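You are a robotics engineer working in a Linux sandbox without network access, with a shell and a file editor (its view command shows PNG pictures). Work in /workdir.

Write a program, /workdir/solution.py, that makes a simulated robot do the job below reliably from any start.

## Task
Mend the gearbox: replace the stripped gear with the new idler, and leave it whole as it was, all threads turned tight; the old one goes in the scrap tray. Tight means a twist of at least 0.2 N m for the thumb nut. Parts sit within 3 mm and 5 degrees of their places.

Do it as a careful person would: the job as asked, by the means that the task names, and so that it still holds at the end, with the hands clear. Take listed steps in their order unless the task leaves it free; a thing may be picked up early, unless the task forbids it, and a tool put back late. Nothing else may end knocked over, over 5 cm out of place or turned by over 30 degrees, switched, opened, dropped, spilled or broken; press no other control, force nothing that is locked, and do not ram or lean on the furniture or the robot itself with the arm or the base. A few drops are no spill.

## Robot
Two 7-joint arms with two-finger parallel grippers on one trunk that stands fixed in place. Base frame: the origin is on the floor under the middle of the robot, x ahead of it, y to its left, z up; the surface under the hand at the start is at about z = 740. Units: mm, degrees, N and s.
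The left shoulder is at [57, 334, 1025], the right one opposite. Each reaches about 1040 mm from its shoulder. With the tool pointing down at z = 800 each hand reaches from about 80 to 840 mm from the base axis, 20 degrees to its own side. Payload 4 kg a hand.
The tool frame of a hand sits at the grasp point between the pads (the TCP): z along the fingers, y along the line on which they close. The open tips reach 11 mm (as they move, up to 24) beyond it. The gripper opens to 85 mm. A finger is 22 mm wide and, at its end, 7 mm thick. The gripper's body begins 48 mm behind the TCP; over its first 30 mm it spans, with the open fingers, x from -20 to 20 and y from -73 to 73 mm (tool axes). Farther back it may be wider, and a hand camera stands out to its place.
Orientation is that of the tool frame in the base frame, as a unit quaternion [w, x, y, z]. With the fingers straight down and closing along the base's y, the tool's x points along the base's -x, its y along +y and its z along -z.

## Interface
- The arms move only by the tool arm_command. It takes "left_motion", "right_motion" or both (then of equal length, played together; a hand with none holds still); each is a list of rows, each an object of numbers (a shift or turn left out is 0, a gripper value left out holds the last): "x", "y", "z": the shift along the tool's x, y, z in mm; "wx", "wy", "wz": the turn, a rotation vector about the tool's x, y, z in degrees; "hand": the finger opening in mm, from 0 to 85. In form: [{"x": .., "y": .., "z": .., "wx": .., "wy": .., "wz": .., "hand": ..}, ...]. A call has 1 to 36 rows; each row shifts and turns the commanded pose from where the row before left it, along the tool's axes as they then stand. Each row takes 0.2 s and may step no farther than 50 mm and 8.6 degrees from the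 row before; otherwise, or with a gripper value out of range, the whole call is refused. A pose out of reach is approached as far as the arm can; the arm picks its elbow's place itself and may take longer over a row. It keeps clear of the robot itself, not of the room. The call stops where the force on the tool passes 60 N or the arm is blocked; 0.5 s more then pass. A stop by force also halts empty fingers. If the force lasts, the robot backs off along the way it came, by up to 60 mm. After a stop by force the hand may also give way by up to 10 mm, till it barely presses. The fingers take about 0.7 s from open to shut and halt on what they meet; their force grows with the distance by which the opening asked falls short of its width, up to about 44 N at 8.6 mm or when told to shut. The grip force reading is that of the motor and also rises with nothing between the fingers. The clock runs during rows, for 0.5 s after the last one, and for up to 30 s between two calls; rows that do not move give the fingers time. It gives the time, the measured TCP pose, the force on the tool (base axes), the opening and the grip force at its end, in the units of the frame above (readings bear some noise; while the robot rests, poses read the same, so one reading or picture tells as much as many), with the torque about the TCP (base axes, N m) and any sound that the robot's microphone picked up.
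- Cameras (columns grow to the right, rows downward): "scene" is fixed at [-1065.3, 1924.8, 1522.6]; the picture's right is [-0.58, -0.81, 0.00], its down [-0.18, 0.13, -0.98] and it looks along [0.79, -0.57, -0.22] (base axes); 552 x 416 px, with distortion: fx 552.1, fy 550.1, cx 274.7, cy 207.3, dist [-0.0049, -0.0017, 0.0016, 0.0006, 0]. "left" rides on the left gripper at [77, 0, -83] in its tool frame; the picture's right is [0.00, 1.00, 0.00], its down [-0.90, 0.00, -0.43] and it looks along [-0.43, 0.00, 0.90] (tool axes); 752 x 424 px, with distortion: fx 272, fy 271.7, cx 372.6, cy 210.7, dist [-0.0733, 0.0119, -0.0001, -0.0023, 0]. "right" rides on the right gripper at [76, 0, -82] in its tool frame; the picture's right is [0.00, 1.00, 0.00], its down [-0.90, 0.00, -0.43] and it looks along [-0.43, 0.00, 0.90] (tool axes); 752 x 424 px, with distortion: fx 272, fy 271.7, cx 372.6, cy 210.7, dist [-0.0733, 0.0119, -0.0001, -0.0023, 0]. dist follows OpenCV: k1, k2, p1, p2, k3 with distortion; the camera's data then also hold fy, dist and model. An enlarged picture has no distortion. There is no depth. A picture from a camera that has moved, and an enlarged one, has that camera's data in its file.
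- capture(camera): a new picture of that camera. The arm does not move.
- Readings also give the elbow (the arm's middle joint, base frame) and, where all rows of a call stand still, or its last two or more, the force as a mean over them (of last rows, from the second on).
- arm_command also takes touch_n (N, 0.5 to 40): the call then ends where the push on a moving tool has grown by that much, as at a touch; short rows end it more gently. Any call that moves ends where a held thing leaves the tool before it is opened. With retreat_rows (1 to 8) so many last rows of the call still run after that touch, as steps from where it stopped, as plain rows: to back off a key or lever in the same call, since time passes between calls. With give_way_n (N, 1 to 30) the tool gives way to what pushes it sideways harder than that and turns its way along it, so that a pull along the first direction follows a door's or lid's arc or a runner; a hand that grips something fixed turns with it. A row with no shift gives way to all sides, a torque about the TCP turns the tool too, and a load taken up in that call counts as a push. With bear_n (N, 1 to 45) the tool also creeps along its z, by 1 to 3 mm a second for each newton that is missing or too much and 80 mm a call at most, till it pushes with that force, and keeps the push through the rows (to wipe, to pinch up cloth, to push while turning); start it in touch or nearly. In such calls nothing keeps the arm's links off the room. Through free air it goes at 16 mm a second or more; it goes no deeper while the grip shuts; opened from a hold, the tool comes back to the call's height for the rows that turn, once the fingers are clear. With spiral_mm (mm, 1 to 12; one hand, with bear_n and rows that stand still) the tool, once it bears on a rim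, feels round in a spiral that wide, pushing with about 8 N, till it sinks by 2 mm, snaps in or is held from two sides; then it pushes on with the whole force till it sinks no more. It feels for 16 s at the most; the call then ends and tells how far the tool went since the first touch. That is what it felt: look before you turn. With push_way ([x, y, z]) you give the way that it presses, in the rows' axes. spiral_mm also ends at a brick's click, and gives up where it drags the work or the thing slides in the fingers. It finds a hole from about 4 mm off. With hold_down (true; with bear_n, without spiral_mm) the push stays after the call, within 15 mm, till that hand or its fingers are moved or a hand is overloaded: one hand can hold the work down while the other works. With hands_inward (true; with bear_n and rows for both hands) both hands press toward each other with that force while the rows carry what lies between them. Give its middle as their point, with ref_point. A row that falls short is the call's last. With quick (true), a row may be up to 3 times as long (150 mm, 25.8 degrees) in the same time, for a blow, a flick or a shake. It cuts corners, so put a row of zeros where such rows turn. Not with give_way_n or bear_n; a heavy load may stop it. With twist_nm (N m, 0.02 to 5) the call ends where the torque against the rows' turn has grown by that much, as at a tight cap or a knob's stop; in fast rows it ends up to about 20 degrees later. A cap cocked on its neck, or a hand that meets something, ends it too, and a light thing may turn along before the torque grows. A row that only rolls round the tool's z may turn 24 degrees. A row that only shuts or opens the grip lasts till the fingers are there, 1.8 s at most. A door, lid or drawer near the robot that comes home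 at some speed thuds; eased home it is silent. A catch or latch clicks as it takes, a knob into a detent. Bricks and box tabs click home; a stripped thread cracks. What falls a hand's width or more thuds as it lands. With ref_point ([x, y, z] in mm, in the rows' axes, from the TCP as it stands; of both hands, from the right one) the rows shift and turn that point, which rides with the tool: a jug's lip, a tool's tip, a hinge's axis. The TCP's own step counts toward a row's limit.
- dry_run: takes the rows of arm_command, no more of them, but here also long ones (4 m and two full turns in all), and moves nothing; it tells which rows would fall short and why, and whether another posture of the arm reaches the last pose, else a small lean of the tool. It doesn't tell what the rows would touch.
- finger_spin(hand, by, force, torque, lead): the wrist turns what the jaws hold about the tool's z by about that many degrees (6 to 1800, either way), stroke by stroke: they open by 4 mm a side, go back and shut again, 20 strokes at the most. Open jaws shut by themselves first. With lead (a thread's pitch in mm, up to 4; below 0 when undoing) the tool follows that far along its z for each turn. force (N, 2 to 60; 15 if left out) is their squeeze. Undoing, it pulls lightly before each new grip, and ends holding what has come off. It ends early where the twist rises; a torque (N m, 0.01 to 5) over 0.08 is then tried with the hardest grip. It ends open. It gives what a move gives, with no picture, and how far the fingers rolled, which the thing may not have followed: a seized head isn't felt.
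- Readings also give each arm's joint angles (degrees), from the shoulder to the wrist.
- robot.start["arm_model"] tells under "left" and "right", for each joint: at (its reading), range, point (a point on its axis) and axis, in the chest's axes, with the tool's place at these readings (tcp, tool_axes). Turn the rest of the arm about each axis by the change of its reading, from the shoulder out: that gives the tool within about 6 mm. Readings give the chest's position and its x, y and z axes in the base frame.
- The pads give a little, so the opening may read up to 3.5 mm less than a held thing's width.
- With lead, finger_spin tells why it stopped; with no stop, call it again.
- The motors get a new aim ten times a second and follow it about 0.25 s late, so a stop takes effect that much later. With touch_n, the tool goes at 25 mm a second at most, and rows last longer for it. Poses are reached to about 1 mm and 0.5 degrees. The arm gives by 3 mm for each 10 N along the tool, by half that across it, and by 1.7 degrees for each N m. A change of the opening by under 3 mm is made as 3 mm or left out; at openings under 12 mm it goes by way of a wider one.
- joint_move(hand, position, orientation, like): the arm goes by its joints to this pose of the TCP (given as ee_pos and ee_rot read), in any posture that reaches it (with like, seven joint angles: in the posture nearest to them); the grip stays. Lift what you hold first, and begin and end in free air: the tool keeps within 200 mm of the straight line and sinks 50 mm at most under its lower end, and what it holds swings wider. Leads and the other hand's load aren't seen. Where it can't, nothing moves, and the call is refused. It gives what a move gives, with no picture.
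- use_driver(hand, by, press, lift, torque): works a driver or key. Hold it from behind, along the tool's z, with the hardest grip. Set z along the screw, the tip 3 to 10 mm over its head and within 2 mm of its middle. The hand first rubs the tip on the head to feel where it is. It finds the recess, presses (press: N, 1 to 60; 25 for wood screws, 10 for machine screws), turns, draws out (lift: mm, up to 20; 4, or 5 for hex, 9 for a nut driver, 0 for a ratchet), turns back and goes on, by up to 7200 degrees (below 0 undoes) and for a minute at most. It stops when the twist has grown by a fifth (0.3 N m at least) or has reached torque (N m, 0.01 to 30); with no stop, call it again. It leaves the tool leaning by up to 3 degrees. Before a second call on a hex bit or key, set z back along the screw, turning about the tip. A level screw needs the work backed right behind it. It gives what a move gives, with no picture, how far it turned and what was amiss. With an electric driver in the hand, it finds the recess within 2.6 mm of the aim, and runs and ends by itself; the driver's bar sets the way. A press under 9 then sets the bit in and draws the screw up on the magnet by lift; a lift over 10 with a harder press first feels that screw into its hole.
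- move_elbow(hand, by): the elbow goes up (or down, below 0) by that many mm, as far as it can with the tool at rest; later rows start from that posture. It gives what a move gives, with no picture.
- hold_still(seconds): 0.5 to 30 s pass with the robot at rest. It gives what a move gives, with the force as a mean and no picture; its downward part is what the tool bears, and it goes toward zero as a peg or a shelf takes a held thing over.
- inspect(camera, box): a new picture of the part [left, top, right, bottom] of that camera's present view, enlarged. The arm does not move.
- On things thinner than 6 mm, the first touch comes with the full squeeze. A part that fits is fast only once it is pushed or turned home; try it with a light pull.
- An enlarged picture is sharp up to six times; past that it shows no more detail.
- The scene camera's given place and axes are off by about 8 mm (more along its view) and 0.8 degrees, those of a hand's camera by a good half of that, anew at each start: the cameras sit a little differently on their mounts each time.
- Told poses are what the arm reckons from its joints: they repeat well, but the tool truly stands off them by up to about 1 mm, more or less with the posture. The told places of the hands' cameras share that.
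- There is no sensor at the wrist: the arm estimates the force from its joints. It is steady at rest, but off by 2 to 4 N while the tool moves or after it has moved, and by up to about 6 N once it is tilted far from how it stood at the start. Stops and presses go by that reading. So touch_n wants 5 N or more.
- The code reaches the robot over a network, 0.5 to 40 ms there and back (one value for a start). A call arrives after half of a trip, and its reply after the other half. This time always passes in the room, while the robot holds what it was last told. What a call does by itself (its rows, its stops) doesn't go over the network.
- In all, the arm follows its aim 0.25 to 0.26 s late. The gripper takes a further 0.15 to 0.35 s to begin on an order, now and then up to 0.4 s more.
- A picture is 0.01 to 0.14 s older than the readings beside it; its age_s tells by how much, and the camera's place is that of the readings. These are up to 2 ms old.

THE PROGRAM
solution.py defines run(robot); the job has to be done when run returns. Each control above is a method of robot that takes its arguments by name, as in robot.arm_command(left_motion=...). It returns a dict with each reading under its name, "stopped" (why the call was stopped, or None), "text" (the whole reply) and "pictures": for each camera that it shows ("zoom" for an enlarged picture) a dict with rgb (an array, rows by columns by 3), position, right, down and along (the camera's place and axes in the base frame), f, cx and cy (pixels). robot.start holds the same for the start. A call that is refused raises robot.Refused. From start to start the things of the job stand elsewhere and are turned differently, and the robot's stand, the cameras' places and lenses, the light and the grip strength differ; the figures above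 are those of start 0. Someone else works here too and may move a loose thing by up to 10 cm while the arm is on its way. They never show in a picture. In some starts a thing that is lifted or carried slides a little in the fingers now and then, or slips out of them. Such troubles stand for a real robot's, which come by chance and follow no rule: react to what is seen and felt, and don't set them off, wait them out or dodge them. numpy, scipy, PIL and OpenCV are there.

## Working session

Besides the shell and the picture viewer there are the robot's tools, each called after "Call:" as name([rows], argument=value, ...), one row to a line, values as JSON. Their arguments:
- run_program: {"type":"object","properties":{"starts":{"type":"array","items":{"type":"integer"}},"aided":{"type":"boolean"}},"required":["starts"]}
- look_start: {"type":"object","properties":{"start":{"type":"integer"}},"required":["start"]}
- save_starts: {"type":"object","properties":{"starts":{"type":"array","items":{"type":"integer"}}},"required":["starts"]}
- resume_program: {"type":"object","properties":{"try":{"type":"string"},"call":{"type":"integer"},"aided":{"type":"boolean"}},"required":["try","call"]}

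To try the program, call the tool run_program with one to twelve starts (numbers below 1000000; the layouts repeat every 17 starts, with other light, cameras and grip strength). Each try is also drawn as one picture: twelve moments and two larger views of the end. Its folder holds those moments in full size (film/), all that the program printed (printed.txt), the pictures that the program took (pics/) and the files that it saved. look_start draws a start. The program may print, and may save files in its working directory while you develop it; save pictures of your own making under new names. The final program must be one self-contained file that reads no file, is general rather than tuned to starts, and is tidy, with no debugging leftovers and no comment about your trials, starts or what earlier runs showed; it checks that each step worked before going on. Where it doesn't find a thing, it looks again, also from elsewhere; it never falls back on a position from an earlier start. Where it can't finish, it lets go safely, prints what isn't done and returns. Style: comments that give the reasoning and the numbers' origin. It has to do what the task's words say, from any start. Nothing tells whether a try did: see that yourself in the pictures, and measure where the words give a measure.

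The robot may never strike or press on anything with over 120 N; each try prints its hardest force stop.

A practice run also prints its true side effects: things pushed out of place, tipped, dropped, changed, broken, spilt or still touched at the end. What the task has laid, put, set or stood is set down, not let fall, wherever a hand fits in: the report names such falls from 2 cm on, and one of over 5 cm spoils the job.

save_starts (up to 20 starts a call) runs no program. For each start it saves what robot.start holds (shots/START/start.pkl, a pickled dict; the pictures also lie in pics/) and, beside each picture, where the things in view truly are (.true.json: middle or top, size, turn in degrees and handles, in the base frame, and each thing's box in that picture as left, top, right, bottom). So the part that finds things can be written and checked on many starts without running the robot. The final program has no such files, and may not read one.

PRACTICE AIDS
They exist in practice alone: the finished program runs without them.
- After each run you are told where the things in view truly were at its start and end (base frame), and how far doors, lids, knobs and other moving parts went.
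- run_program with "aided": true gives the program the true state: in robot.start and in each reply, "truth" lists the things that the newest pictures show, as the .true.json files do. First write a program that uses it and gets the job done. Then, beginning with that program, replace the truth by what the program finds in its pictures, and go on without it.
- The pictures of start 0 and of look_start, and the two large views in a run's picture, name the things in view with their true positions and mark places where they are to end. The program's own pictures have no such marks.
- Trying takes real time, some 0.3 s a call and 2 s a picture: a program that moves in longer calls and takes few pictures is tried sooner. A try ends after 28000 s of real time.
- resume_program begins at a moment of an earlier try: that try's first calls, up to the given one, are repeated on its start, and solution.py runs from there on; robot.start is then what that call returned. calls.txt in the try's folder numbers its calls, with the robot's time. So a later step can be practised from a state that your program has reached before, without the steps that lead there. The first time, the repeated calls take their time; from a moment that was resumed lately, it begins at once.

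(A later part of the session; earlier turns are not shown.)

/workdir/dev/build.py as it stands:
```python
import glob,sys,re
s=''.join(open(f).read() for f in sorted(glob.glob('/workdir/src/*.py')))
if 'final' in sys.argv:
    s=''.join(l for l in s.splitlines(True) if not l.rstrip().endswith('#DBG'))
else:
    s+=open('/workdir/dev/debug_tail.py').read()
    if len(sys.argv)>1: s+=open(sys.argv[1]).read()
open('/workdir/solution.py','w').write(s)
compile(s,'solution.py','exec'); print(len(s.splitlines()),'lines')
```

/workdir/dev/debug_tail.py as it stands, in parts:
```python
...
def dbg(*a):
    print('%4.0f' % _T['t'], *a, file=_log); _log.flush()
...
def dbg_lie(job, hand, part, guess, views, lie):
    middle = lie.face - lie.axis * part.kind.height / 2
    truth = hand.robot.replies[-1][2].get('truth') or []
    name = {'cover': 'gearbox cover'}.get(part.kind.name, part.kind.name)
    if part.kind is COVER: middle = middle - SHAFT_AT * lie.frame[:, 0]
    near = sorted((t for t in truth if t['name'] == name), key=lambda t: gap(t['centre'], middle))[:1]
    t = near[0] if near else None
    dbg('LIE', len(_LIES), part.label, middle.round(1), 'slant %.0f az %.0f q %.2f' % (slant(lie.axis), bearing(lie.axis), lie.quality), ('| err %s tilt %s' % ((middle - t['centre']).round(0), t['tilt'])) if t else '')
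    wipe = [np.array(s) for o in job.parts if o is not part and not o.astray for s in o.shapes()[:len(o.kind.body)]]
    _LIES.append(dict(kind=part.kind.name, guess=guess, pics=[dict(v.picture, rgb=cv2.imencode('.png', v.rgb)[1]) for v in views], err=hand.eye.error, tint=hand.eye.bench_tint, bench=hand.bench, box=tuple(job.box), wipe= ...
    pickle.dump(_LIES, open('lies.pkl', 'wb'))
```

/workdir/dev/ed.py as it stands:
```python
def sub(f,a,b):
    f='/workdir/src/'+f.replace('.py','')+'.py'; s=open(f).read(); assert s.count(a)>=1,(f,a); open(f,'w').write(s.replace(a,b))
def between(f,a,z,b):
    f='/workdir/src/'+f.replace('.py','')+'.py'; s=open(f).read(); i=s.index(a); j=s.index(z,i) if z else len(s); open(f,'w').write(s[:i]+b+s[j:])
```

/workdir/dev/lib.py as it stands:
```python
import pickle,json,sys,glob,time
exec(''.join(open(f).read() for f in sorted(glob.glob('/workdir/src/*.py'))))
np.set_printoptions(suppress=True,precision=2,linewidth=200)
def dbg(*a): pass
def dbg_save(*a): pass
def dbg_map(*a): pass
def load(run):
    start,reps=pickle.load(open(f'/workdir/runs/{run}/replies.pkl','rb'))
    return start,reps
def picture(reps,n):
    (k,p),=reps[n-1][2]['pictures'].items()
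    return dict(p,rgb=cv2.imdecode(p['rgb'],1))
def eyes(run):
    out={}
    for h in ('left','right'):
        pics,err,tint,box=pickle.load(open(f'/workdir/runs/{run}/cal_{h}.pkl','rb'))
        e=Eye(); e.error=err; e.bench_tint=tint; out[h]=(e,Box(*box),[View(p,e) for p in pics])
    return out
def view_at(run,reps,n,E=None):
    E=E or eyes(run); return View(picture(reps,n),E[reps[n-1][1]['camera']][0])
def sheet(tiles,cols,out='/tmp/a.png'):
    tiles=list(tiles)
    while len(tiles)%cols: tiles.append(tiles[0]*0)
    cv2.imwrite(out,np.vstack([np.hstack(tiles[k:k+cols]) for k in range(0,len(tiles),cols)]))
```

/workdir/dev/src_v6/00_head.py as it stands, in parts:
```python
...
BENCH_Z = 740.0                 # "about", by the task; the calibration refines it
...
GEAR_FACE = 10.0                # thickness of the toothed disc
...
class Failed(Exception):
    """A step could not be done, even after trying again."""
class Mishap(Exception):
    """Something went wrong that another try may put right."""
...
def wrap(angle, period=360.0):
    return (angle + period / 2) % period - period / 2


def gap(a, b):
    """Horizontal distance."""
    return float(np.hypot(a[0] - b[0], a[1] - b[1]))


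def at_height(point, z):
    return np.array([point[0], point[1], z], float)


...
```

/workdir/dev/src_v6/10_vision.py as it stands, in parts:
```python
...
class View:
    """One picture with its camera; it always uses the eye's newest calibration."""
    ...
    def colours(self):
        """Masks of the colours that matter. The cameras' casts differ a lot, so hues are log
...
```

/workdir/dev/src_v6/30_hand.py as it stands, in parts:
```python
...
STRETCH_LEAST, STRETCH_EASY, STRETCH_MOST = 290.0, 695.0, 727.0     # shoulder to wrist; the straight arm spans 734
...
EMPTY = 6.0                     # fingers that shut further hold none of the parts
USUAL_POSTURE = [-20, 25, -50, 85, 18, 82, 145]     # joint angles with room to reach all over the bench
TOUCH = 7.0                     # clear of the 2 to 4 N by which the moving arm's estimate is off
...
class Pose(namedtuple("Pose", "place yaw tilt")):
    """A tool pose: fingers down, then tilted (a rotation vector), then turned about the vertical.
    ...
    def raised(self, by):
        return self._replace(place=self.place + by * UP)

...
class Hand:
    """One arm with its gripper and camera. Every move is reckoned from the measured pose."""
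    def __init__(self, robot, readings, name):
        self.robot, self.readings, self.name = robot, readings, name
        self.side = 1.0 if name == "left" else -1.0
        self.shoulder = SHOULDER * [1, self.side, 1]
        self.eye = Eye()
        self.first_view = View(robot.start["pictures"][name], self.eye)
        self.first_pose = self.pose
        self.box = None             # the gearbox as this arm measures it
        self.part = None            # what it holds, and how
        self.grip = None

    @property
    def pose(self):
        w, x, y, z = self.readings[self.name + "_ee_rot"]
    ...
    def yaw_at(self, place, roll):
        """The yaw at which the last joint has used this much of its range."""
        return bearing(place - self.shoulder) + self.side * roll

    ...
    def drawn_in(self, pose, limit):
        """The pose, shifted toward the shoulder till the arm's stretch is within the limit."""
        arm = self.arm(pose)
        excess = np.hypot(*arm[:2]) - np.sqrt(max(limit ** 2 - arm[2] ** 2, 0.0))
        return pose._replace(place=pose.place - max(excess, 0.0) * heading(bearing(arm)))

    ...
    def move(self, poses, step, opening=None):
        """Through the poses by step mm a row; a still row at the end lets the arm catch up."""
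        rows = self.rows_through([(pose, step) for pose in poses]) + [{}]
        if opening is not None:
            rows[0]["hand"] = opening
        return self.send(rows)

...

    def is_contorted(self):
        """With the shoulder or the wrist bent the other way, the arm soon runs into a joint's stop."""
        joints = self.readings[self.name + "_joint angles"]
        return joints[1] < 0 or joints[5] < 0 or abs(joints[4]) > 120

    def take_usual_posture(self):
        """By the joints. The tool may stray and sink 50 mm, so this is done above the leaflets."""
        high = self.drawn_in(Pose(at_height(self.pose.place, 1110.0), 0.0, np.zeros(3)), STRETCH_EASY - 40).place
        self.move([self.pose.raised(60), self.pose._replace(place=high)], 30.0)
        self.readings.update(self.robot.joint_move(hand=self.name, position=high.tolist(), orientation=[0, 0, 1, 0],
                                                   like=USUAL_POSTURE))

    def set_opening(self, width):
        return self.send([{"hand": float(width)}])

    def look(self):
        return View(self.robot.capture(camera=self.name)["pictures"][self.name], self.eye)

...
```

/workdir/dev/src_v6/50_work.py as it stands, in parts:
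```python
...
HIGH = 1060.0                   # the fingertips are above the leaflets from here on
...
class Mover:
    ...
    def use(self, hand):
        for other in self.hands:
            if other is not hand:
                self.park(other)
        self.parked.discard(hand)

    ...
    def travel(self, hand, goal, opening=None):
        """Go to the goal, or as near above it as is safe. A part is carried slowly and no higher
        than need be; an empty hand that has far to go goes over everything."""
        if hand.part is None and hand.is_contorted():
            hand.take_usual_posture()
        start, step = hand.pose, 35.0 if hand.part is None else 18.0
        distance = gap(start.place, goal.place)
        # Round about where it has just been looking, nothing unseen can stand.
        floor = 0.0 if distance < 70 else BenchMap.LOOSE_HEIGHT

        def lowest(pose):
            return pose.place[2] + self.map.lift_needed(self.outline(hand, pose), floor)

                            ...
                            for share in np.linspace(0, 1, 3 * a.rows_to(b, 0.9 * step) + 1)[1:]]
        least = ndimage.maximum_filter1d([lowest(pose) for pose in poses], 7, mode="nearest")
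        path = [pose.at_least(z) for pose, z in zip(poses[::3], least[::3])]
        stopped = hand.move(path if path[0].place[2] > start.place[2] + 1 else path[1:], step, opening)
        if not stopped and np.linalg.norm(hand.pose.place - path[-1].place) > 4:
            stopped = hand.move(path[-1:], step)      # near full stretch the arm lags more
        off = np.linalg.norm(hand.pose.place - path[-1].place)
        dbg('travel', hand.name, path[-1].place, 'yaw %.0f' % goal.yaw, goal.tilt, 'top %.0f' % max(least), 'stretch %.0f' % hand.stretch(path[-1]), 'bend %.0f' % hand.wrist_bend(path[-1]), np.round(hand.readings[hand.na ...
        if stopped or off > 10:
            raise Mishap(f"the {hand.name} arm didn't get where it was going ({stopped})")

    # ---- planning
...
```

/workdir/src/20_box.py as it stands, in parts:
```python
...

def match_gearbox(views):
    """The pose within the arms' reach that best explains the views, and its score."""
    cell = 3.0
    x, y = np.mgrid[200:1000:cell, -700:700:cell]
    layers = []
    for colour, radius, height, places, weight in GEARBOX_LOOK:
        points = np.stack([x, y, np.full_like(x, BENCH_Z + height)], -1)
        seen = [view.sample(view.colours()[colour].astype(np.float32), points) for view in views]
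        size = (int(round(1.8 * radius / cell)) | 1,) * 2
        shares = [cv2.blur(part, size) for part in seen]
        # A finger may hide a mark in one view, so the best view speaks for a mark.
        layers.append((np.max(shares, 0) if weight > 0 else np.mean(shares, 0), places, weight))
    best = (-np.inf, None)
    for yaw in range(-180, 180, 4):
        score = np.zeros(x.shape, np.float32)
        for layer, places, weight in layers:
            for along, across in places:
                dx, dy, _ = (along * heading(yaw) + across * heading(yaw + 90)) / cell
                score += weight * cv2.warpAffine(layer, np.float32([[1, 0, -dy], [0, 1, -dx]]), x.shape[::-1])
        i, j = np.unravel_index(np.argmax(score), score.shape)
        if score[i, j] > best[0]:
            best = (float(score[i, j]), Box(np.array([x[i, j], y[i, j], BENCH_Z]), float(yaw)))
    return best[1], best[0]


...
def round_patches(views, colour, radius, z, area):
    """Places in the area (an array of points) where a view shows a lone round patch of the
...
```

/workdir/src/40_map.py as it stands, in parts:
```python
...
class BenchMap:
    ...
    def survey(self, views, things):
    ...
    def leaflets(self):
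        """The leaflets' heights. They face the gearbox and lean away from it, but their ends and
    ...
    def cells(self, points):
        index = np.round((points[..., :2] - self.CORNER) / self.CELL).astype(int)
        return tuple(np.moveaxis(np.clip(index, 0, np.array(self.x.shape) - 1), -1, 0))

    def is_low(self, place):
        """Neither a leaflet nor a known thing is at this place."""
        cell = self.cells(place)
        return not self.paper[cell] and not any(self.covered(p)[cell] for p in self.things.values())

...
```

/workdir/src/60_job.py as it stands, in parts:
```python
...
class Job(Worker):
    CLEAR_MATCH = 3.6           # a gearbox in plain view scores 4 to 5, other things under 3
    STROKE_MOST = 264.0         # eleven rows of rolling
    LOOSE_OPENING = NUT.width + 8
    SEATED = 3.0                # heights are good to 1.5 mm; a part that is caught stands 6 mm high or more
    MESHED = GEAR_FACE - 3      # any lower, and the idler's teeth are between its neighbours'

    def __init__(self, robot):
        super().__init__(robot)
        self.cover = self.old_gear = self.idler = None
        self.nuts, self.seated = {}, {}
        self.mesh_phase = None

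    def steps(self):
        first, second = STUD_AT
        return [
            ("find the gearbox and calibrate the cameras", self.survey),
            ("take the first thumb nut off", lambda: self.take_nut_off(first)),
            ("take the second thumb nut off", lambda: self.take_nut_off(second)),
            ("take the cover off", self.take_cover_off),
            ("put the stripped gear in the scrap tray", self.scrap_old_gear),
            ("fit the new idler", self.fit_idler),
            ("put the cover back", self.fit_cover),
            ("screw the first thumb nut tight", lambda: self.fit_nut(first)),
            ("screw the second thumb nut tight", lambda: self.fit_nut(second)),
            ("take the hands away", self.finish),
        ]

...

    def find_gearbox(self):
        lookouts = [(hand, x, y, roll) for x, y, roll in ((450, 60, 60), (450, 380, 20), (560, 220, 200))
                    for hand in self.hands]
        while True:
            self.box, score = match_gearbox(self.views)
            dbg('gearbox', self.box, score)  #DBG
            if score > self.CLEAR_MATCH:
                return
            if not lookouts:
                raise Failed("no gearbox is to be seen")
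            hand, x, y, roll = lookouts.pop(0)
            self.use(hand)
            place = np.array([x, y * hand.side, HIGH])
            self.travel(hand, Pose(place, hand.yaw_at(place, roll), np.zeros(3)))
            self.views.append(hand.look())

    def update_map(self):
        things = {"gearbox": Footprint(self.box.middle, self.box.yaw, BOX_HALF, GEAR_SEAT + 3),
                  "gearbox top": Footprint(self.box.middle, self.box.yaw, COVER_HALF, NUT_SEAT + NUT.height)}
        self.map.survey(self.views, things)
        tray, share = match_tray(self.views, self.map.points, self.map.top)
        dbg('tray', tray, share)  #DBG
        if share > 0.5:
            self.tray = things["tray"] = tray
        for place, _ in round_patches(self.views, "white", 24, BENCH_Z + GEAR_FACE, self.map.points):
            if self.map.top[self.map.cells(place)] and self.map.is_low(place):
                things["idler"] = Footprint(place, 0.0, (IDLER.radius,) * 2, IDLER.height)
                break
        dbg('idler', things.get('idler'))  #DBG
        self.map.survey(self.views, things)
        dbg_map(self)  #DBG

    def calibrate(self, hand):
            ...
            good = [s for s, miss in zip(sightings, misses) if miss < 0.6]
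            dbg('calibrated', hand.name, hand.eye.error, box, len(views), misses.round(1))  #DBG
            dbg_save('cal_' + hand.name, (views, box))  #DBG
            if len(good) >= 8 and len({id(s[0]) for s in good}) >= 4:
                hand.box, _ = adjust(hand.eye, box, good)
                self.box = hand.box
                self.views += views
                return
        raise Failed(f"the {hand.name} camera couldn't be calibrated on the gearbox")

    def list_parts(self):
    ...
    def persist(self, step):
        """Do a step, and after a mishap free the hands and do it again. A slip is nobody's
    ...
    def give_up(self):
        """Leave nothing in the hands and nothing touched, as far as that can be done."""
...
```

```bash
cd /workdir && cat > /tmp/p1.py <<'E'
exec(open('/workdir/dev/lib.py').read())
import os
S={}
for d in glob.glob('/workdir/shots/*/start.pkl'):
    S[int(d.split('/')[-2])]=pickle.load(open(d,'rb'))
for d in glob.glob('/workdir/runs/*/replies.pkl'):
    n=int(d.split('/')[-2].split('start')[1].split('_')[0])
    if n not in S:
        st=pickle.load(open(d,'rb'))[0]
        if st.get('time',0)==0: S[n]=st
print(len(S))
class R: pass
rows=[]
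for n,st in sorted(S.items()):
    r=R(); r.start=st
    for h in ('left','right'):
        H=Hand(r,dict(st),h); p=H.pose
        roll=(p.yaw-H.yaw_at(p.place,0))*H.side
        j=np.array(st[h+'_joint angles'])
        rows.append((n,h,roll,j,H.is_contorted(),p.place))
J=np.array([r[3] for r in rows]); E=np.array([r[3][6]-(180-r[2]) for r in rows]); C=np.array([r[4] for r in rows])
sgn=np.array([1 if r[1]=='left' else 1 for r in rows])
print('plain', J[~C&(abs(E)<90)].min(0),J[~C&(abs(E)<90)].max(0),E[~C&(abs(E)<90)].min(),E[~C&(abs(E)<90)].max())
for r,e in zip(rows,E):
    if r[4] or abs(e)>45 or r[3][2]>15 or r[3][2]<-85: print(r[0],r[1],'roll %.0f'%r[2],r[3],'contorted' if r[4] else '','e %.0f'%e,r[5])
P=np.array([r[5]*[1,1 if r[1]=='left' else -1,1] for r in rows]); print(P.min(0),P.max(0))
E
OMP_NUM_THREADS=1 python3 /tmp/p1.py
```

```text
148
plain [ -47.7    9.6 -104.7   70.4    4.2   72.   122.5] [ 19.9  43.6 -18.4  94.3  41.9  98.6 166.6] -42.75388338251949 -3.870132674091991
7 right roll 5 [-45.   37.2 -86.5  90.8  37.2  87.2 137.2]  e -37 [ 455.2 -297.  1043.3]
9 right roll 4 [-47.7  39.2 -89.6  93.9  39.3  86.7 135.6]  e -41 [ 447.9 -307.7 1031.4]
18 right roll 15 [124.  -27.   78.5  93.5  26.5  92.  134.1] contorted e -31 [ 387.4 -248.3 1107.3]
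107 right roll 4 [-47.3  36.6 -88.1  90.8  36.6  88.2 138.3]  e -37 [ 449.6 -305.5 1051.2]
109 right roll 4 [-47.   38.1 -88.5  92.3  38.   87.3 136.7]  e -39 [ 450.  -304.5 1039.6]
111 right roll 6 [-43.8  37.9 -85.9  91.3  37.9  86.4 136.1]  e -38 [ 458.2 -292.2 1035.8]
114 left roll 17 [-41.9  26.2 -89.7  86.7  26.3  92.8 133.8]  e -29 [ 398.8  227.9 1113.7]
211 right roll 5 [-46.1  38.7 -88.1  92.8  38.8  86.6 135.8]  e -39 [ 452.2 -301.7 1033.2]
1010 right roll -3 [  30.1   26.6   52.3   85.4  -21.2   78.3 -156.4]  e -339 [ 515.4 -357.2 1023.9]
3012 left roll 9 [138.  -44.4  81.1  85.9  44.4  99.1 128.5] contorted e -43 [ 472.   270.1 1075.1]
3017 left roll -0 [  28.7   28.    46.6   84.6  -20.6   76.1 -160.6]  e -341 [ 530.1  335.3 1008. ]
3027 right roll -2 [  28.2   31.7   52.6   80.2  -25.1   80.2 -155.6]  e -338 [ 546.8 -352.9 1014.7]
3035 right roll -2 [  40.4   28.6   68.5   87.8  -26.8   81.8 -150.4]  e -333 [ 496.9 -350.9 1034.6]
3060 left roll 15 [ -44.4   36.6 -104.7   90.1   35.6   98.6  122.5]  e -43 [ 388.3  246.8 1107.6]
3068 left roll 7 [134.1 -46.8  80.7  93.7  46.2  94.2 126.8] contorted e -46 [ 462.3  286.  1035.9]
3069 right roll 4 [-47.2  34.1 -86.5  88.2  33.9  89.5 141.2]  e -35 [ 449.3 -305.1 1068.5]
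3070 left roll -5 [  28.    26.    51.3   88.   -20.6   75.9 -154.5]  e -339 [ 508.4  373.4 1012.9]
[ 387.4   71.5 1004.9] [ 546.8  373.4 1115.4]
```

```bash
cd /workdir && python3 - <<'E'
exec(open('dev/ed.py').read())
between('30_hand','    def is_contorted(self):','    def set_opening(self','''    def is_contorted(self):
        """With the shoulder or the wrist bent the other way, the arm soon runs into a joint's stop.
        So it does if the last joint, which should read 180 less the roll, is a full turn from that."""
        joints, pose = self.readings[self.name + "_joint angles"], self.pose
        roll = self.side * (pose.yaw - self.yaw_at(pose.place, 0.0))
        return joints[1] < 0 or joints[5] < 0 or abs(joints[4]) > 120 or abs(180 - roll - joints[6]) > 180

    def take_usual_posture(self):
        """By the joints. The tool may stray and sink 50 mm, so this is done above the leaflets."""
        high = self.drawn_in(Pose(at_height(self.pose.place, 1110.0), 0.0, np.zeros(3)), STRETCH_EASY - 40).place
        self.move([self.pose.raised(60), self.pose._replace(place=high)], 30.0)
        x, y, z, w = Rotation.from_matrix(Pose(high, self.yaw_at(high, 30.0), np.zeros(3)).axes).as_quat().tolist()
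        self.readings.update(self.robot.joint_move(hand=self.name, position=high.tolist(), orientation=[w, x, y, z],
                                                   like=USUAL_POSTURE))
        self.fell_short = False

''')
sub('30_hand','''USUAL_POSTURE = [-20, 25, -50, 85, 18, 82, 145]     # joint angles with room to reach all over the bench''',
 '''USUAL_POSTURE = [0, 20, -10, 85, 5, 80, 148]    # joint angles with the elbow up, at a roll of 30 degrees''')
sub('30_hand','''        self.grip = None

''','''        self.grip = None
        self.fell_short = False     # its last journey ended early

''')
sub('50_work','''        if hand.part is None and hand.is_contorted():
''','''        if hand.part is None and (hand.fell_short or hand.is_contorted()):
''')
sub('50_work','''        if stopped or off > 10:
            raise Mishap(f"the {hand.name} arm didn't get where it was going ({stopped})")
''','''        hand.fell_short = bool(stopped) or off > 10
        if hand.fell_short:
            raise Mishap(f"the {hand.name} arm didn't get where it was going ({stopped or 'out of its reach'})")
''')
sub('20_box','''def match_gearbox(views):
    """The pose within the arms' reach that best explains the views, and its score."""
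    cell = 3.0
    x, y = np.mgrid[200:1000:cell, -700:700:cell]
''','''def match_gearbox(views, allowed):
    """The pose within the arms' reach that best explains the views, and its score. allowed tells
    of an array of places whether its middle may be there."""
    cell = 3.0
    x, y = np.mgrid[200:1000:cell, -700:700:cell]
    barred = np.where(allowed(np.dstack([x, y])), 0, -9).astype(np.float32)
''')
sub('20_box','''        score = np.zeros(x.shape, np.float32)
''','''        score = barred.copy()
''')
E
cat > /tmp/m1.py <<'E'
exec(open('/workdir/dev/lib.py').read())
part=int(sys.argv[1])
class R: pass
for k,d in enumerate(sorted(glob.glob('/workdir/shots/*/start.pkl'))):
    if k%2!=part: continue
    n=int(d.split('/')[-2]); st=pickle.load(open(d,'rb')); r=R(); r.start=st
    T={}
    for c in ('scene','left','right'):
        for t in json.load(open(d.replace('start.pkl',f'pics/000_{c}.true.json')))['things']: T[t['name']]=t
    J=Job(r); J.map.survey(J.views,{})
    top=lambda p: J.map.top[J.map.cells(p)]>0
    box,s=match_gearbox(J.views,top)
    c=np.array(T['gearbox cover']['centre'])
    _,s2=match_gearbox(J.views,lambda p: top(p)&(np.hypot(*np.moveaxis(p-c[:2],-1,0))>70))
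    J.box=box; J.update_map()
    tr=J.tray and gap(J.tray.middle,T['scrap tray']['centre']) if 'scrap tray' in T else None
    idl=J.map.things.get('idler'); idl=idl and gap(idl.middle,T['idler']['centre']) if 'idler' in T else None
    print(n,'score %.2f false %.2f err %.0f yaw %.0f'%(s,s2,gap(box.middle,c),wrap(box.yaw-T['gearbox cover']['yaw']-180)),'tray',tr and round(tr),'idler',idl and round(idl),flush=True)
E
(OMP_NUM_THREADS=1 python3 /tmp/m1.py 0 > /tmp/m1a.txt 2>&1 &  OMP_NUM_THREADS=1 python3 /tmp/m1.py 1 > /tmp/m1b.txt 2>&1; wait); cat /tmp/m1a.txt /tmp/m1b.txt | wc -l; cat /tmp/m1a.txt /tmp/m1b.txt | sort -k3 -n | head -24; echo; cat /tmp/m1a.txt /tmp/m1b.txt | sort -k5 -n | tail -5; echo;  cat /tmp/m1a.txt /tmp/m1b.txt | awk '$7>15 || $9>6 || $9<-6 || $11=="None" || $11>20 || $13=="None" || $13>20'
```

```text
117
1011 score 3.56 false 2.97 err 13 yaw 4 tray 9 idler 4
3051 score 3.61 false 2.99 err 14 yaw -4 tray 15 idler 7
3068 score 3.67 false 3.18 err 12 yaw -4 tray 15 idler 8
117 score 3.81 false 3.12 err 8 yaw 4 tray 8 idler 9
110 score 3.89 false 3.16 err 17 yaw -4 tray 12 idler 17
104 score 3.90 false 3.52 err 7 yaw 2 tray 6 idler 12
3075 score 3.93 false 3.32 err 8 yaw 8 tray 8 idler 11
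3045 score 3.94 false 3.43 err 1 yaw -2 tray 11 idler 12
3058 score 4.03 false 3.27 err 11 yaw -4 tray 4 idler 9
3041 score 4.05 false 3.19 err 17 yaw 4 tray 8 idler 9
112 score 4.07 false 2.81 err 2 yaw 2 tray 2 idler 4
3025 score 4.11 false 2.97 err 3 yaw -2 tray 10 idler 1
3064 score 4.12 false 2.98 err 9 yaw -2 tray 5 idler 21
8 score 4.13 false 3.08 err 11 yaw 0 tray 1 idler 6
3011 score 4.16 false 3.36 err 3 yaw -2 tray 5 idler 5
3029 score 4.16 false 3.24 err 7 yaw -2 tray 7 idler 3
3028 score 4.19 false 3.53 err 13 yaw 2 tray 6 idler 1
3050 score 4.20 false 2.81 err 6 yaw -2 tray None idler 5
3062 score 4.21 false 3.30 err 4 yaw -2 tray 3 idler 6
115 score 4.24 false 3.41 err 12 yaw 2 tray 3 idler 2
3046 score 4.24 false 3.42 err 3 yaw 2 tray 5 idler 12
3047 score 4.25 false 2.96 err 4 yaw -2 tray 5 idler 3
3008 score 4.32 false 2.80 err 4 yaw 2 tray 2 idler 12
105 score 4.33 false 3.36 err 6 yaw -2 tray 2 idler 3

3005 score 4.60 false 3.65 err 7 yaw 2 tray 5 idler 2
3018 score 4.95 false 3.65 err 3 yaw -2 tray 5 idler 1
3021 score 5.10 false 3.66 err 3 yaw -2 tray 1 idler 9
3039 score 4.62 false 3.66 err 1 yaw 6 tray 3 idler 10
3027 score 5.32 false 3.70 err 5 yaw -2 tray 1 idler 7

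107 score 4.60 false 3.40 err 5 yaw 2 tray 10 idler 575
109 score 4.44 false 2.77 err 10 yaw 2 tray None idler 11
110 score 3.89 false 3.16 err 17 yaw -4 tray 12 idler 17
3031 score 4.76 false 3.57 err 4 yaw -2 tray 9 idler 582
3033 score 4.47 false 3.14 err 4 yaw 2 tray None idler 4
3041 score 4.05 false 3.19 err 17 yaw 4 tray 8 idler 9
3065 score 4.86 false 3.50 err 5 yaw -2 tray 1 idler 515
3075 score 3.93 false 3.32 err 8 yaw 8 tray 8 idler 11
5 score 4.99 false 3.34 err 8 yaw -2 tray 4 idler 579
1010 score 4.51 false 2.75 err 3 yaw -2 tray None idler 3
3000 score 4.78 false 3.20 err 8 yaw 0 tray 6 idler 197
3048 score 5.04 false 3.22 err 5 yaw -2 tray 1 idler 566
3050 score 4.20 false 2.81 err 6 yaw -2 tray None idler 5
3064 score 4.12 false 2.98 err 9 yaw -2 tray 5 idler 21
```

```bash
cd /workdir && cat > /tmp/i1.py <<'E'
exec(open('/workdir/dev/lib.py').read())
import os,re
part=int(sys.argv[1])
class R: pass
runs=sorted(d.split('/')[-2] for d in glob.glob('/workdir/runs/0[23]*/cal_left.pkl') if d.split('/')[-2][:3] in ('021','024','025','030'))
for run in runs[part::2]:
    st,reps=load(run); r=R(); r.start=st
    E=eyes(run); J=Job(r)
    log=open(f'/workdir/runs/{run}/log.txt').read().split('===== take the first')[0]
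    calls=[int(x) for x in re.findall(r'pic call (\d+) capture',log)]
    J.views=[View(st['pictures'][h],E[h][0]) for h in E]+[view_at(run,reps,n,E) for n in calls]
    J.box=E['left'][1]; J.update_map(); 
    things={k:v for k,v in J.map.things.items() if k.startswith('gearbox')}
    J.map.survey(J.views,things)
    c=[(round(float(s),2),p[:2].round()) for p,s in round_patches(J.views,'white',24,BENCH_Z+GEAR_FACE,J.map.points) if J.map.top[J.map.cells(p)] and J.map.is_low(p)]
    print(run,c[:3],flush=True)
E
(OMP_NUM_THREADS=1 python3 /tmp/i1.py 0 > /tmp/m1a.txt 2>&1 &  OMP_NUM_THREADS=1 python3 /tmp/i1.py 1 > /tmp/m1b.txt 2>&1; wait); cat /tmp/m1a.txt /tmp/m1b.txt | sed 's/array//g; s/  */ /g' | sort
```

```text
021_start1 [(0.99, ([724., 108.])), (0.77, ([648., 524.])), (0.66, ([572., 360.]))]
021_start18 [(1.0, ([720., 112.])), (0.85, ([656., 528.])), (0.78, ([568., 360.]))]
021_start19 [(1.0, ([544., 8.])), (0.67, ([648., 636.])), (0.66, ([716., 584.]))]
021_start20 [(0.99, ([584., 128.])), (0.66, ([696., 644.])), (0.6, ([764., 588.]))]
021_start21 [(1.0, ([596., 112.])), (0.79, ([688., 640.])), (0.74, ([620., 456.]))]
021_start23 [(0.99, ([536., 92.])), (0.82, ([648., 620.])), (0.64, ([1092., 284.]))]
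021_start5 [(1.0, ([724., -48.])), (0.83, ([652., 524.])), (0.69, ([572., 356.]))]
021_start7 [(1.0, ([ 540., -160.])), (0.8, ([652., 472.])), (0.61, ([840., 644.]))]
024_start100 [(1.0, ([676., 44.])), (0.65, ([1020., 36.])), (0.57, ([1088., -568.]))]
024_start104 [(0.99, ([548., 8.])), (0.73, ([ 948., -216.])), (0.69, ([1056., -180.]))]
024_start108 [(1.0, ([536., 92.])), (0.71, ([928., 228.])), (0.69, ([652., 628.]))]
024_start110 [(0.99, ([832., 8.])), (0.83, ([ 336., -364.])), (0.66, ([1116., 16.]))]
024_start111 [(1.0, ([740., 28.])), (0.82, ([640., 488.])), (0.69, ([988., 212.]))]
024_start117 [(0.95, ([672., 44.])), (0.72, ([1012., 32.])), (0.59, ([ 908., -568.]))]
025_start200 [(1.0, ([540., 124.])), (0.7, ([636., 592.])), (0.6, ([832., 648.]))]
025_start201 [(1.0, ([628., 196.])), (0.69, ([636., 592.])), (0.56, ([1148., 308.]))]
025_start202 [(1.0, ([676., 44.])), (0.73, ([1016., 32.])), (0.6, ([ 996., -464.]))]
025_start203 [(1.0, ([768., 52.])), (0.76, ([704., 572.])), (0.76, ([624., 408.]))]
025_start204 [(1.0, ([672., 264.])), (0.75, ([640., 644.])), (0.72, ([572., 460.]))]
025_start205 [(1.0, ([720., 108.])), (0.76, ([572., 360.])), (0.68, ([640., 532.]))]
025_start206 [(1.0, ([544., 8.])), (0.73, ([ 920., -204.])), (0.71, ([704., 584.]))]
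025_start207 [(1.0, ([584., 128.])), (0.77, ([696., 644.])), (0.71, ([624., 452.]))]
025_start208 [(1.0, ([596., 108.])), (0.77, ([ 932., -196.])), (0.77, ([696., 640.]))]
025_start209 [(1.0, ([724., -52.])), (0.78, ([652., 528.])), (0.57, ([1108., -304.]))]
025_start210 [(1.0, ([536., 92.])), (0.73, ([652., 620.])), (0.68, ([676., 796.]))]
025_start211 [(1.0, ([ 540., -160.])), (0.85, ([656., 472.])), (0.61, ([568., 308.]))]
030_start1000 [(1.0, ([628., 196.])), (0.74, ([632., 584.])), (0.62, ([840., 748.]))]
030_start1001 [(1.0, ([676., 44.])), (0.81, ([1036., -520.])), (0.67, ([1024., 32.]))]
030_start1002 [(1.0, ([768., 52.])), (0.79, ([688., 588.])), (0.64, ([1064., -248.]))]
030_start1003 [(1.0, ([672., 264.])), (0.87, ([648., 644.])), (0.7, ([704., 580.]))]
030_start1004 [(1.0, ([720., 108.])), (0.73, ([636., 536.])), (0.7, ([572., 352.]))]
030_start1005 [(1.0, ([544., 8.])), (0.81, ([656., 632.])), (0.67, ([ 912., -172.]))]
030_start1006 [(1.0, ([584., 128.])), (0.8, ([708., 624.])), (0.79, ([1084., -128.]))]
030_start1007 [(1.0, ([596., 112.])), (0.72, ([704., 624.])), (0.71, ([1060., 288.]))]
030_start1008 [(1.0, ([724., -48.])), (0.77, ([572., 356.])), (0.77, ([636., 544.]))]
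030_start1009 [(1.0, ([536., 92.])), (0.8, ([644., 640.])), (0.66, ([1084., 280.]))]
```

```bash
cd /workdir && python3 - <<'E'
exec(open('dev/ed.py').read())
between('60_job','    def find_gearbox(self):','    def update_map(self):','''    def find_gearbox(self):
        """The best match on the bench; beyond it, floor and furniture have the same colours. A
        doubtful match is looked at from elsewhere, and any is then proved by the calibration."""
        def allowed(places):
            far = [np.linalg.norm(places - place[:2], axis=-1) > 60 for place in self.ruled_out]
            return np.all([self.map.top[self.map.cells(places)], *far], 0)

        while True:
            self.map.survey(self.views, {})
            self.box, score = match_gearbox(self.views, allowed)
            dbg('gearbox', self.box, score)  #DBG
            if score > self.CLEAR_MATCH or not self.lookouts:
                break
            self.look_out()
        if score < self.POOR_MATCH:
            raise Failed("no gearbox is to be seen")

    def look_out(self):
        """One more picture of the bench, from high up and a new place."""
        if self.lookouts:
            hand, x, y, roll = self.lookouts.pop(0)
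            self.use(hand)
            place = np.array([x, y * hand.side, HIGH])
            self.travel(hand, Pose(place, hand.yaw_at(place, roll), np.zeros(3)))
            self.views.append(hand.look())

''')
sub('60_job','''    CLEAR_MATCH = 3.6           # a gearbox in plain view scores 4 to 5, other things under 3
''','''    CLEAR_MATCH = 3.8           # a gearbox in plain view scores 4 to 5, its pictures on the leaflets less
    POOR_MATCH = 3.0            # about what the best of the other things scores
    CLEAR_DISC = 0.9            # the idler fills a white disc; gleaming steel and paper only nearly do
''')
sub('60_job','''        self.mesh_phase = None

''','''        self.mesh_phase = None
        self.lookouts = [(hand, x, y, roll) for x, y, roll in ((450, 60, 60), (450, 380, 20), (560, 220, 200))
                         for hand in self.hands]
        self.ruled_out = []         # places that looked like the gearbox from afar, but aren't

''')
sub('60_job','''        for place, _ in round_patches(self.views, "white", 24, BENCH_Z + GEAR_FACE, self.map.points):
            if self.map.top[self.map.cells(place)] and self.map.is_low(place):
''','''        for place, score in round_patches(self.views, "white", 24, BENCH_Z + GEAR_FACE, self.map.points):
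            if score > self.CLEAR_DISC and self.map.top[self.map.cells(place)] and self.map.is_low(place):
''')
sub('60_job','''        raise Failed(f"the {hand.name} camera couldn't be calibrated on the gearbox")
''','''        if len(sightings) < 4 and all(other.box is None for other in self.hands):
            self.ruled_out.append(self.box.middle)
        hand.eye.error = np.zeros(6)
        self.look_out()
        raise Mishap(f"the {hand.name} camera couldn't be calibrated on the gearbox")
''')
E
sed -n 1,135p src/60_job.py; cat dev/drop_nut.py
```

```text
# ---------------------------------------------------------------------------- the job
class Job(Worker):
    CLEAR_MATCH = 3.8           # a gearbox in plain view scores 4 to 5, its pictures on the leaflets less
    POOR_MATCH = 3.0            # about what the best of the other things scores
    CLEAR_DISC = 0.9            # the idler fills a white disc; gleaming steel and paper only nearly do
    STROKE_MOST = 264.0         # eleven rows of rolling
    LOOSE_OPENING = NUT.width + 8
    SEATED = 3.0                # heights are good to 1.5 mm; a part that is caught stands 6 mm high or more
    MESHED = GEAR_FACE - 3      # any lower, and the idler's teeth are between its neighbours'

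    def __init__(self, robot):
        super().__init__(robot)
        self.cover = self.old_gear = self.idler = None
        self.nuts, self.seated = {}, {}
        self.mesh_phase = None
        self.lookouts = [(hand, x, y, roll) for x, y, roll in ((450, 60, 60), (450, 380, 20), (560, 220, 200))
                         for hand in self.hands]
        self.ruled_out = []         # places that looked like the gearbox from afar, but aren't

    def steps(self):
        first, second = STUD_AT
        return [
            ("find the gearbox and calibrate the cameras", self.survey),
            ("take the first thumb nut off", lambda: self.take_nut_off(first)),
            ("take the second thumb nut off", lambda: self.take_nut_off(second)),
            ("take the cover off", self.take_cover_off),
            ("put the stripped gear in the scrap tray", self.scrap_old_gear),
            ("fit the new idler", self.fit_idler),
            ("put the cover back", self.fit_cover),
            ("screw the first thumb nut tight", lambda: self.fit_nut(first)),
            ("screw the second thumb nut tight", lambda: self.fit_nut(second)),
            ("take the hands away", self.finish),
        ]

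    # ---- getting to know the bench
    def survey(self):
        for hand in self.hands:
            hand.move([hand.pose.at_least(HIGH)], 30.0)
            if hand.is_contorted():
                hand.take_usual_posture()
        self.find_gearbox()
        self.update_map()
        for hand in self.hands[::-1]:
            self.calibrate(hand)
        self.box = self.hands[0].box
        self.update_map()
        self.list_parts()

    def find_gearbox(self):
        """The best match on the bench; beyond it, floor and furniture have the same colours. A
        doubtful match is looked at from elsewhere, and any is then proved by the calibration."""
        def allowed(places):
            far = [np.linalg.norm(places - place[:2], axis=-1) > 60 for place in self.ruled_out]
            return np.all([self.map.top[self.map.cells(places)], *far], 0)

        while True:
            self.map.survey(self.views, {})
            self.box, score = match_gearbox(self.views, allowed)
            dbg('gearbox', self.box, score)  #DBG
            if score > self.CLEAR_MATCH or not self.lookouts:
                break
            self.look_out()
        if score < self.POOR_MATCH:
            raise Failed("no gearbox is to be seen")

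    def look_out(self):
        """One more picture of the bench, from high up and a new place."""
        if self.lookouts:
            hand, x, y, roll = self.lookouts.pop(0)
            self.use(hand)
            place = np.array([x, y * hand.side, HIGH])
            self.travel(hand, Pose(place, hand.yaw_at(place, roll), np.zeros(3)))
            self.views.append(hand.look())

    def update_map(self):
        things = {"gearbox": Footprint(self.box.middle, self.box.yaw, BOX_HALF, GEAR_SEAT + 3),
                  "gearbox top": Footprint(self.box.middle, self.box.yaw, COVER_HALF, NUT_SEAT + NUT.height)}
        self.map.survey(self.views, things)
        tray, share = match_tray(self.views, self.map.points, self.map.top)
        dbg('tray', tray, share)  #DBG
        if share > 0.5:
            self.tray = things["tray"] = tray
        for place, score in round_patches(self.views, "white", 24, BENCH_Z + GEAR_FACE, self.map.points):
            if score > self.CLEAR_DISC and self.map.top[self.map.cells(place)] and self.map.is_low(place):
                things["idler"] = Footprint(place, 0.0, (IDLER.radius,) * 2, IDLER.height)
                break
        dbg('idler', things.get('idler'))  #DBG
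        self.map.survey(self.views, things)
        dbg_map(self)  #DBG

    def calibrate(self, hand):
        """Look at the nuts and the knob from all sides. Rolling the wrist shows how the camera
        sits beside the tool's axis, leaning it how far the camera is behind the fingertips."""
        self.use(hand)
        along = min(STUD_AT, key=lambda a: gap(self.box.point(a), hand.shoulder))
        focus, box, sightings, views = self.box.point(0.5 * along), self.box, [], []
        overview = self.viewpoint(hand, focus, 10, 0.0, HIGH - BENCH_Z)
        if overview is not None:
            self.travel(hand, overview, 85.0)
            self.views.append(hand.look())
            self.update_map()
        for stances in (((10, 0), (100, -20), (100, 0), (190, 0), (280, -20), (280, 0)),
                        ((235, 0), (145, -15), (145, 0), (55, 0), (10, 20))):
            for roll, lean in stances:
                pose = self.viewpoint(hand, focus, roll, lean)
                if pose is None:
                    continue
                self.travel(hand, pose, 85.0)
                views.append(hand.look())
                sightings += sight_marks(views[-1], box, 28.0 if len(views) < 4 else 12.0)
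                if len(sightings) > 1:
                    box, _ = adjust(hand.eye, box, sightings)
            # Now that the places are known, find every face again, close to where it belongs.
            sightings = [s for view in views for s in sight_marks(view, box, 3.0)]
            if len(sightings) < 2:
                continue
            box, misses = adjust(hand.eye, box, sightings)
            good = [s for s, miss in zip(sightings, misses) if miss < 0.6]
            dbg('calibrated', hand.name, hand.eye.error, box, len(views), misses.round(1))  #DBG
            dbg_save('cal_' + hand.name, (views, box))  #DBG
            if len(good) >= 8 and len({id(s[0]) for s in good}) >= 4:
                hand.box, _ = adjust(hand.eye, box, good)
                self.box = hand.box
                self.views += views
                return
        if len(sightings) < 4 and all(other.box is None for other in self.hands):
            self.ruled_out.append(self.box.middle)
        hand.eye.error = np.zeros(6)
        self.look_out()
        raise Mishap(f"the {hand.name} camera couldn't be calibrated on the gearbox")

    def list_parts(self):
        box = self.box
        self.nuts = {along: Part(NUT, f"thumb nut {k + 1}", box.point(along, NUT_SEAT + NUT.height))
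                     for k, along in enumerate(STUD_AT)}


def drop(job, hand, rng, ends):
    """Test only: let go of the part somewhere along a carry."""
    a, b = ends
    share = rng.uniform(0, 1.1)
    spot = a + share * (b - a) + np.r_[rng.uniform(-15, 15, 2), 0]
    way = heading(bearing(b - a) + rng.choice([0, 180]))
    pose = hand.grip.pose(at_height(spot, hand.bench + hand.part.kind.height + rng.uniform(35, 80)), hand.pose.yaw)
    job.travel(hand, pose._replace(place=pose.place - 25 * way))
    now = hand.pose
    rows = hand.rows_through([(now._replace(place=now.place + 50 * way + 3 * UP), 13.0)])
    rows[0]['hand'] = hand.opening + 5
    part, hand.part = hand.part, None
    hand.send(rows + [{}] * 6)
    hand.part = part
    dbg('DROPPED at', hand.pose.place)
    try: hand.lose_part()
    except Mishap: pass

def _run(robot):
    job = Job(robot)
    rng = np.random.default_rng(int(abs(robot.start['left_ee_pos'][0]) * 1000 + robot.start['right_ee_pos'][2] * 10))
    job.persist(job.survey)
    along = STUD_AT[rng.integers(2)]
    job.persist(lambda: job.take_nut_off(along))
    nut = job.nuts[along]
    ends = (job.box.point(along), at_height(nut.face, job.box.middle[2]))
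    for k in range(5):
        def step():
            hand = job.take(nut)
            dbg('RECOVERED', k)
            print('ok', k, end='; ')
            if k < 4: drop(job, hand, rng, ends)
            else: job.lay_aside(hand)
        try: job.persist(step)
        except Failed as f:
            print('FAILED', f); dbg('FAILED', f); job.give_up(); return
```

```bash
cd /workdir && python3 - <<'E'
exec(open('dev/ed.py').read())
sub('60_job','''    CLEAR_MATCH = 3.8           # a gearbox in plain view scores 4 to 5, its pictures on the leaflets less
    POOR_MATCH = 3.0            # about what the best of the other things scores
''','''    CLEAR_MATCH = 3.8           # a gearbox in plain view scores 4 to 5, other things less than this
    POOR_MATCH = 3.0            # it scores more even with a nut or its blue gear hidden
''')
E
cat > dev/survey_test.py <<'E'


def _run(robot):
    """Test only: a false first match, and an idler that the survey doesn't recognise."""
    global match_gearbox
    real, calls = match_gearbox, []
    def fake(views, allowed):
        box, score = real(views, allowed)
        calls.append(1)
        if len(calls) == 1:
            box, score = real(views, lambda p: allowed(p) & (np.linalg.norm(p - box.middle[:2], axis=-1) > 130))
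            return box, 4.5
        return box, score
    match_gearbox = fake
    Job.CLEAR_DISC = 2.0
    job = Job(robot)
    try:
        job.persist(job.survey)
        print('surveyed', job.box, job.idler.face)
    except Failed as f:
        print('FAILED', f); job.give_up()
E
python3 dev/build.py dev/survey_test.py
```

```text
2326 lines
```

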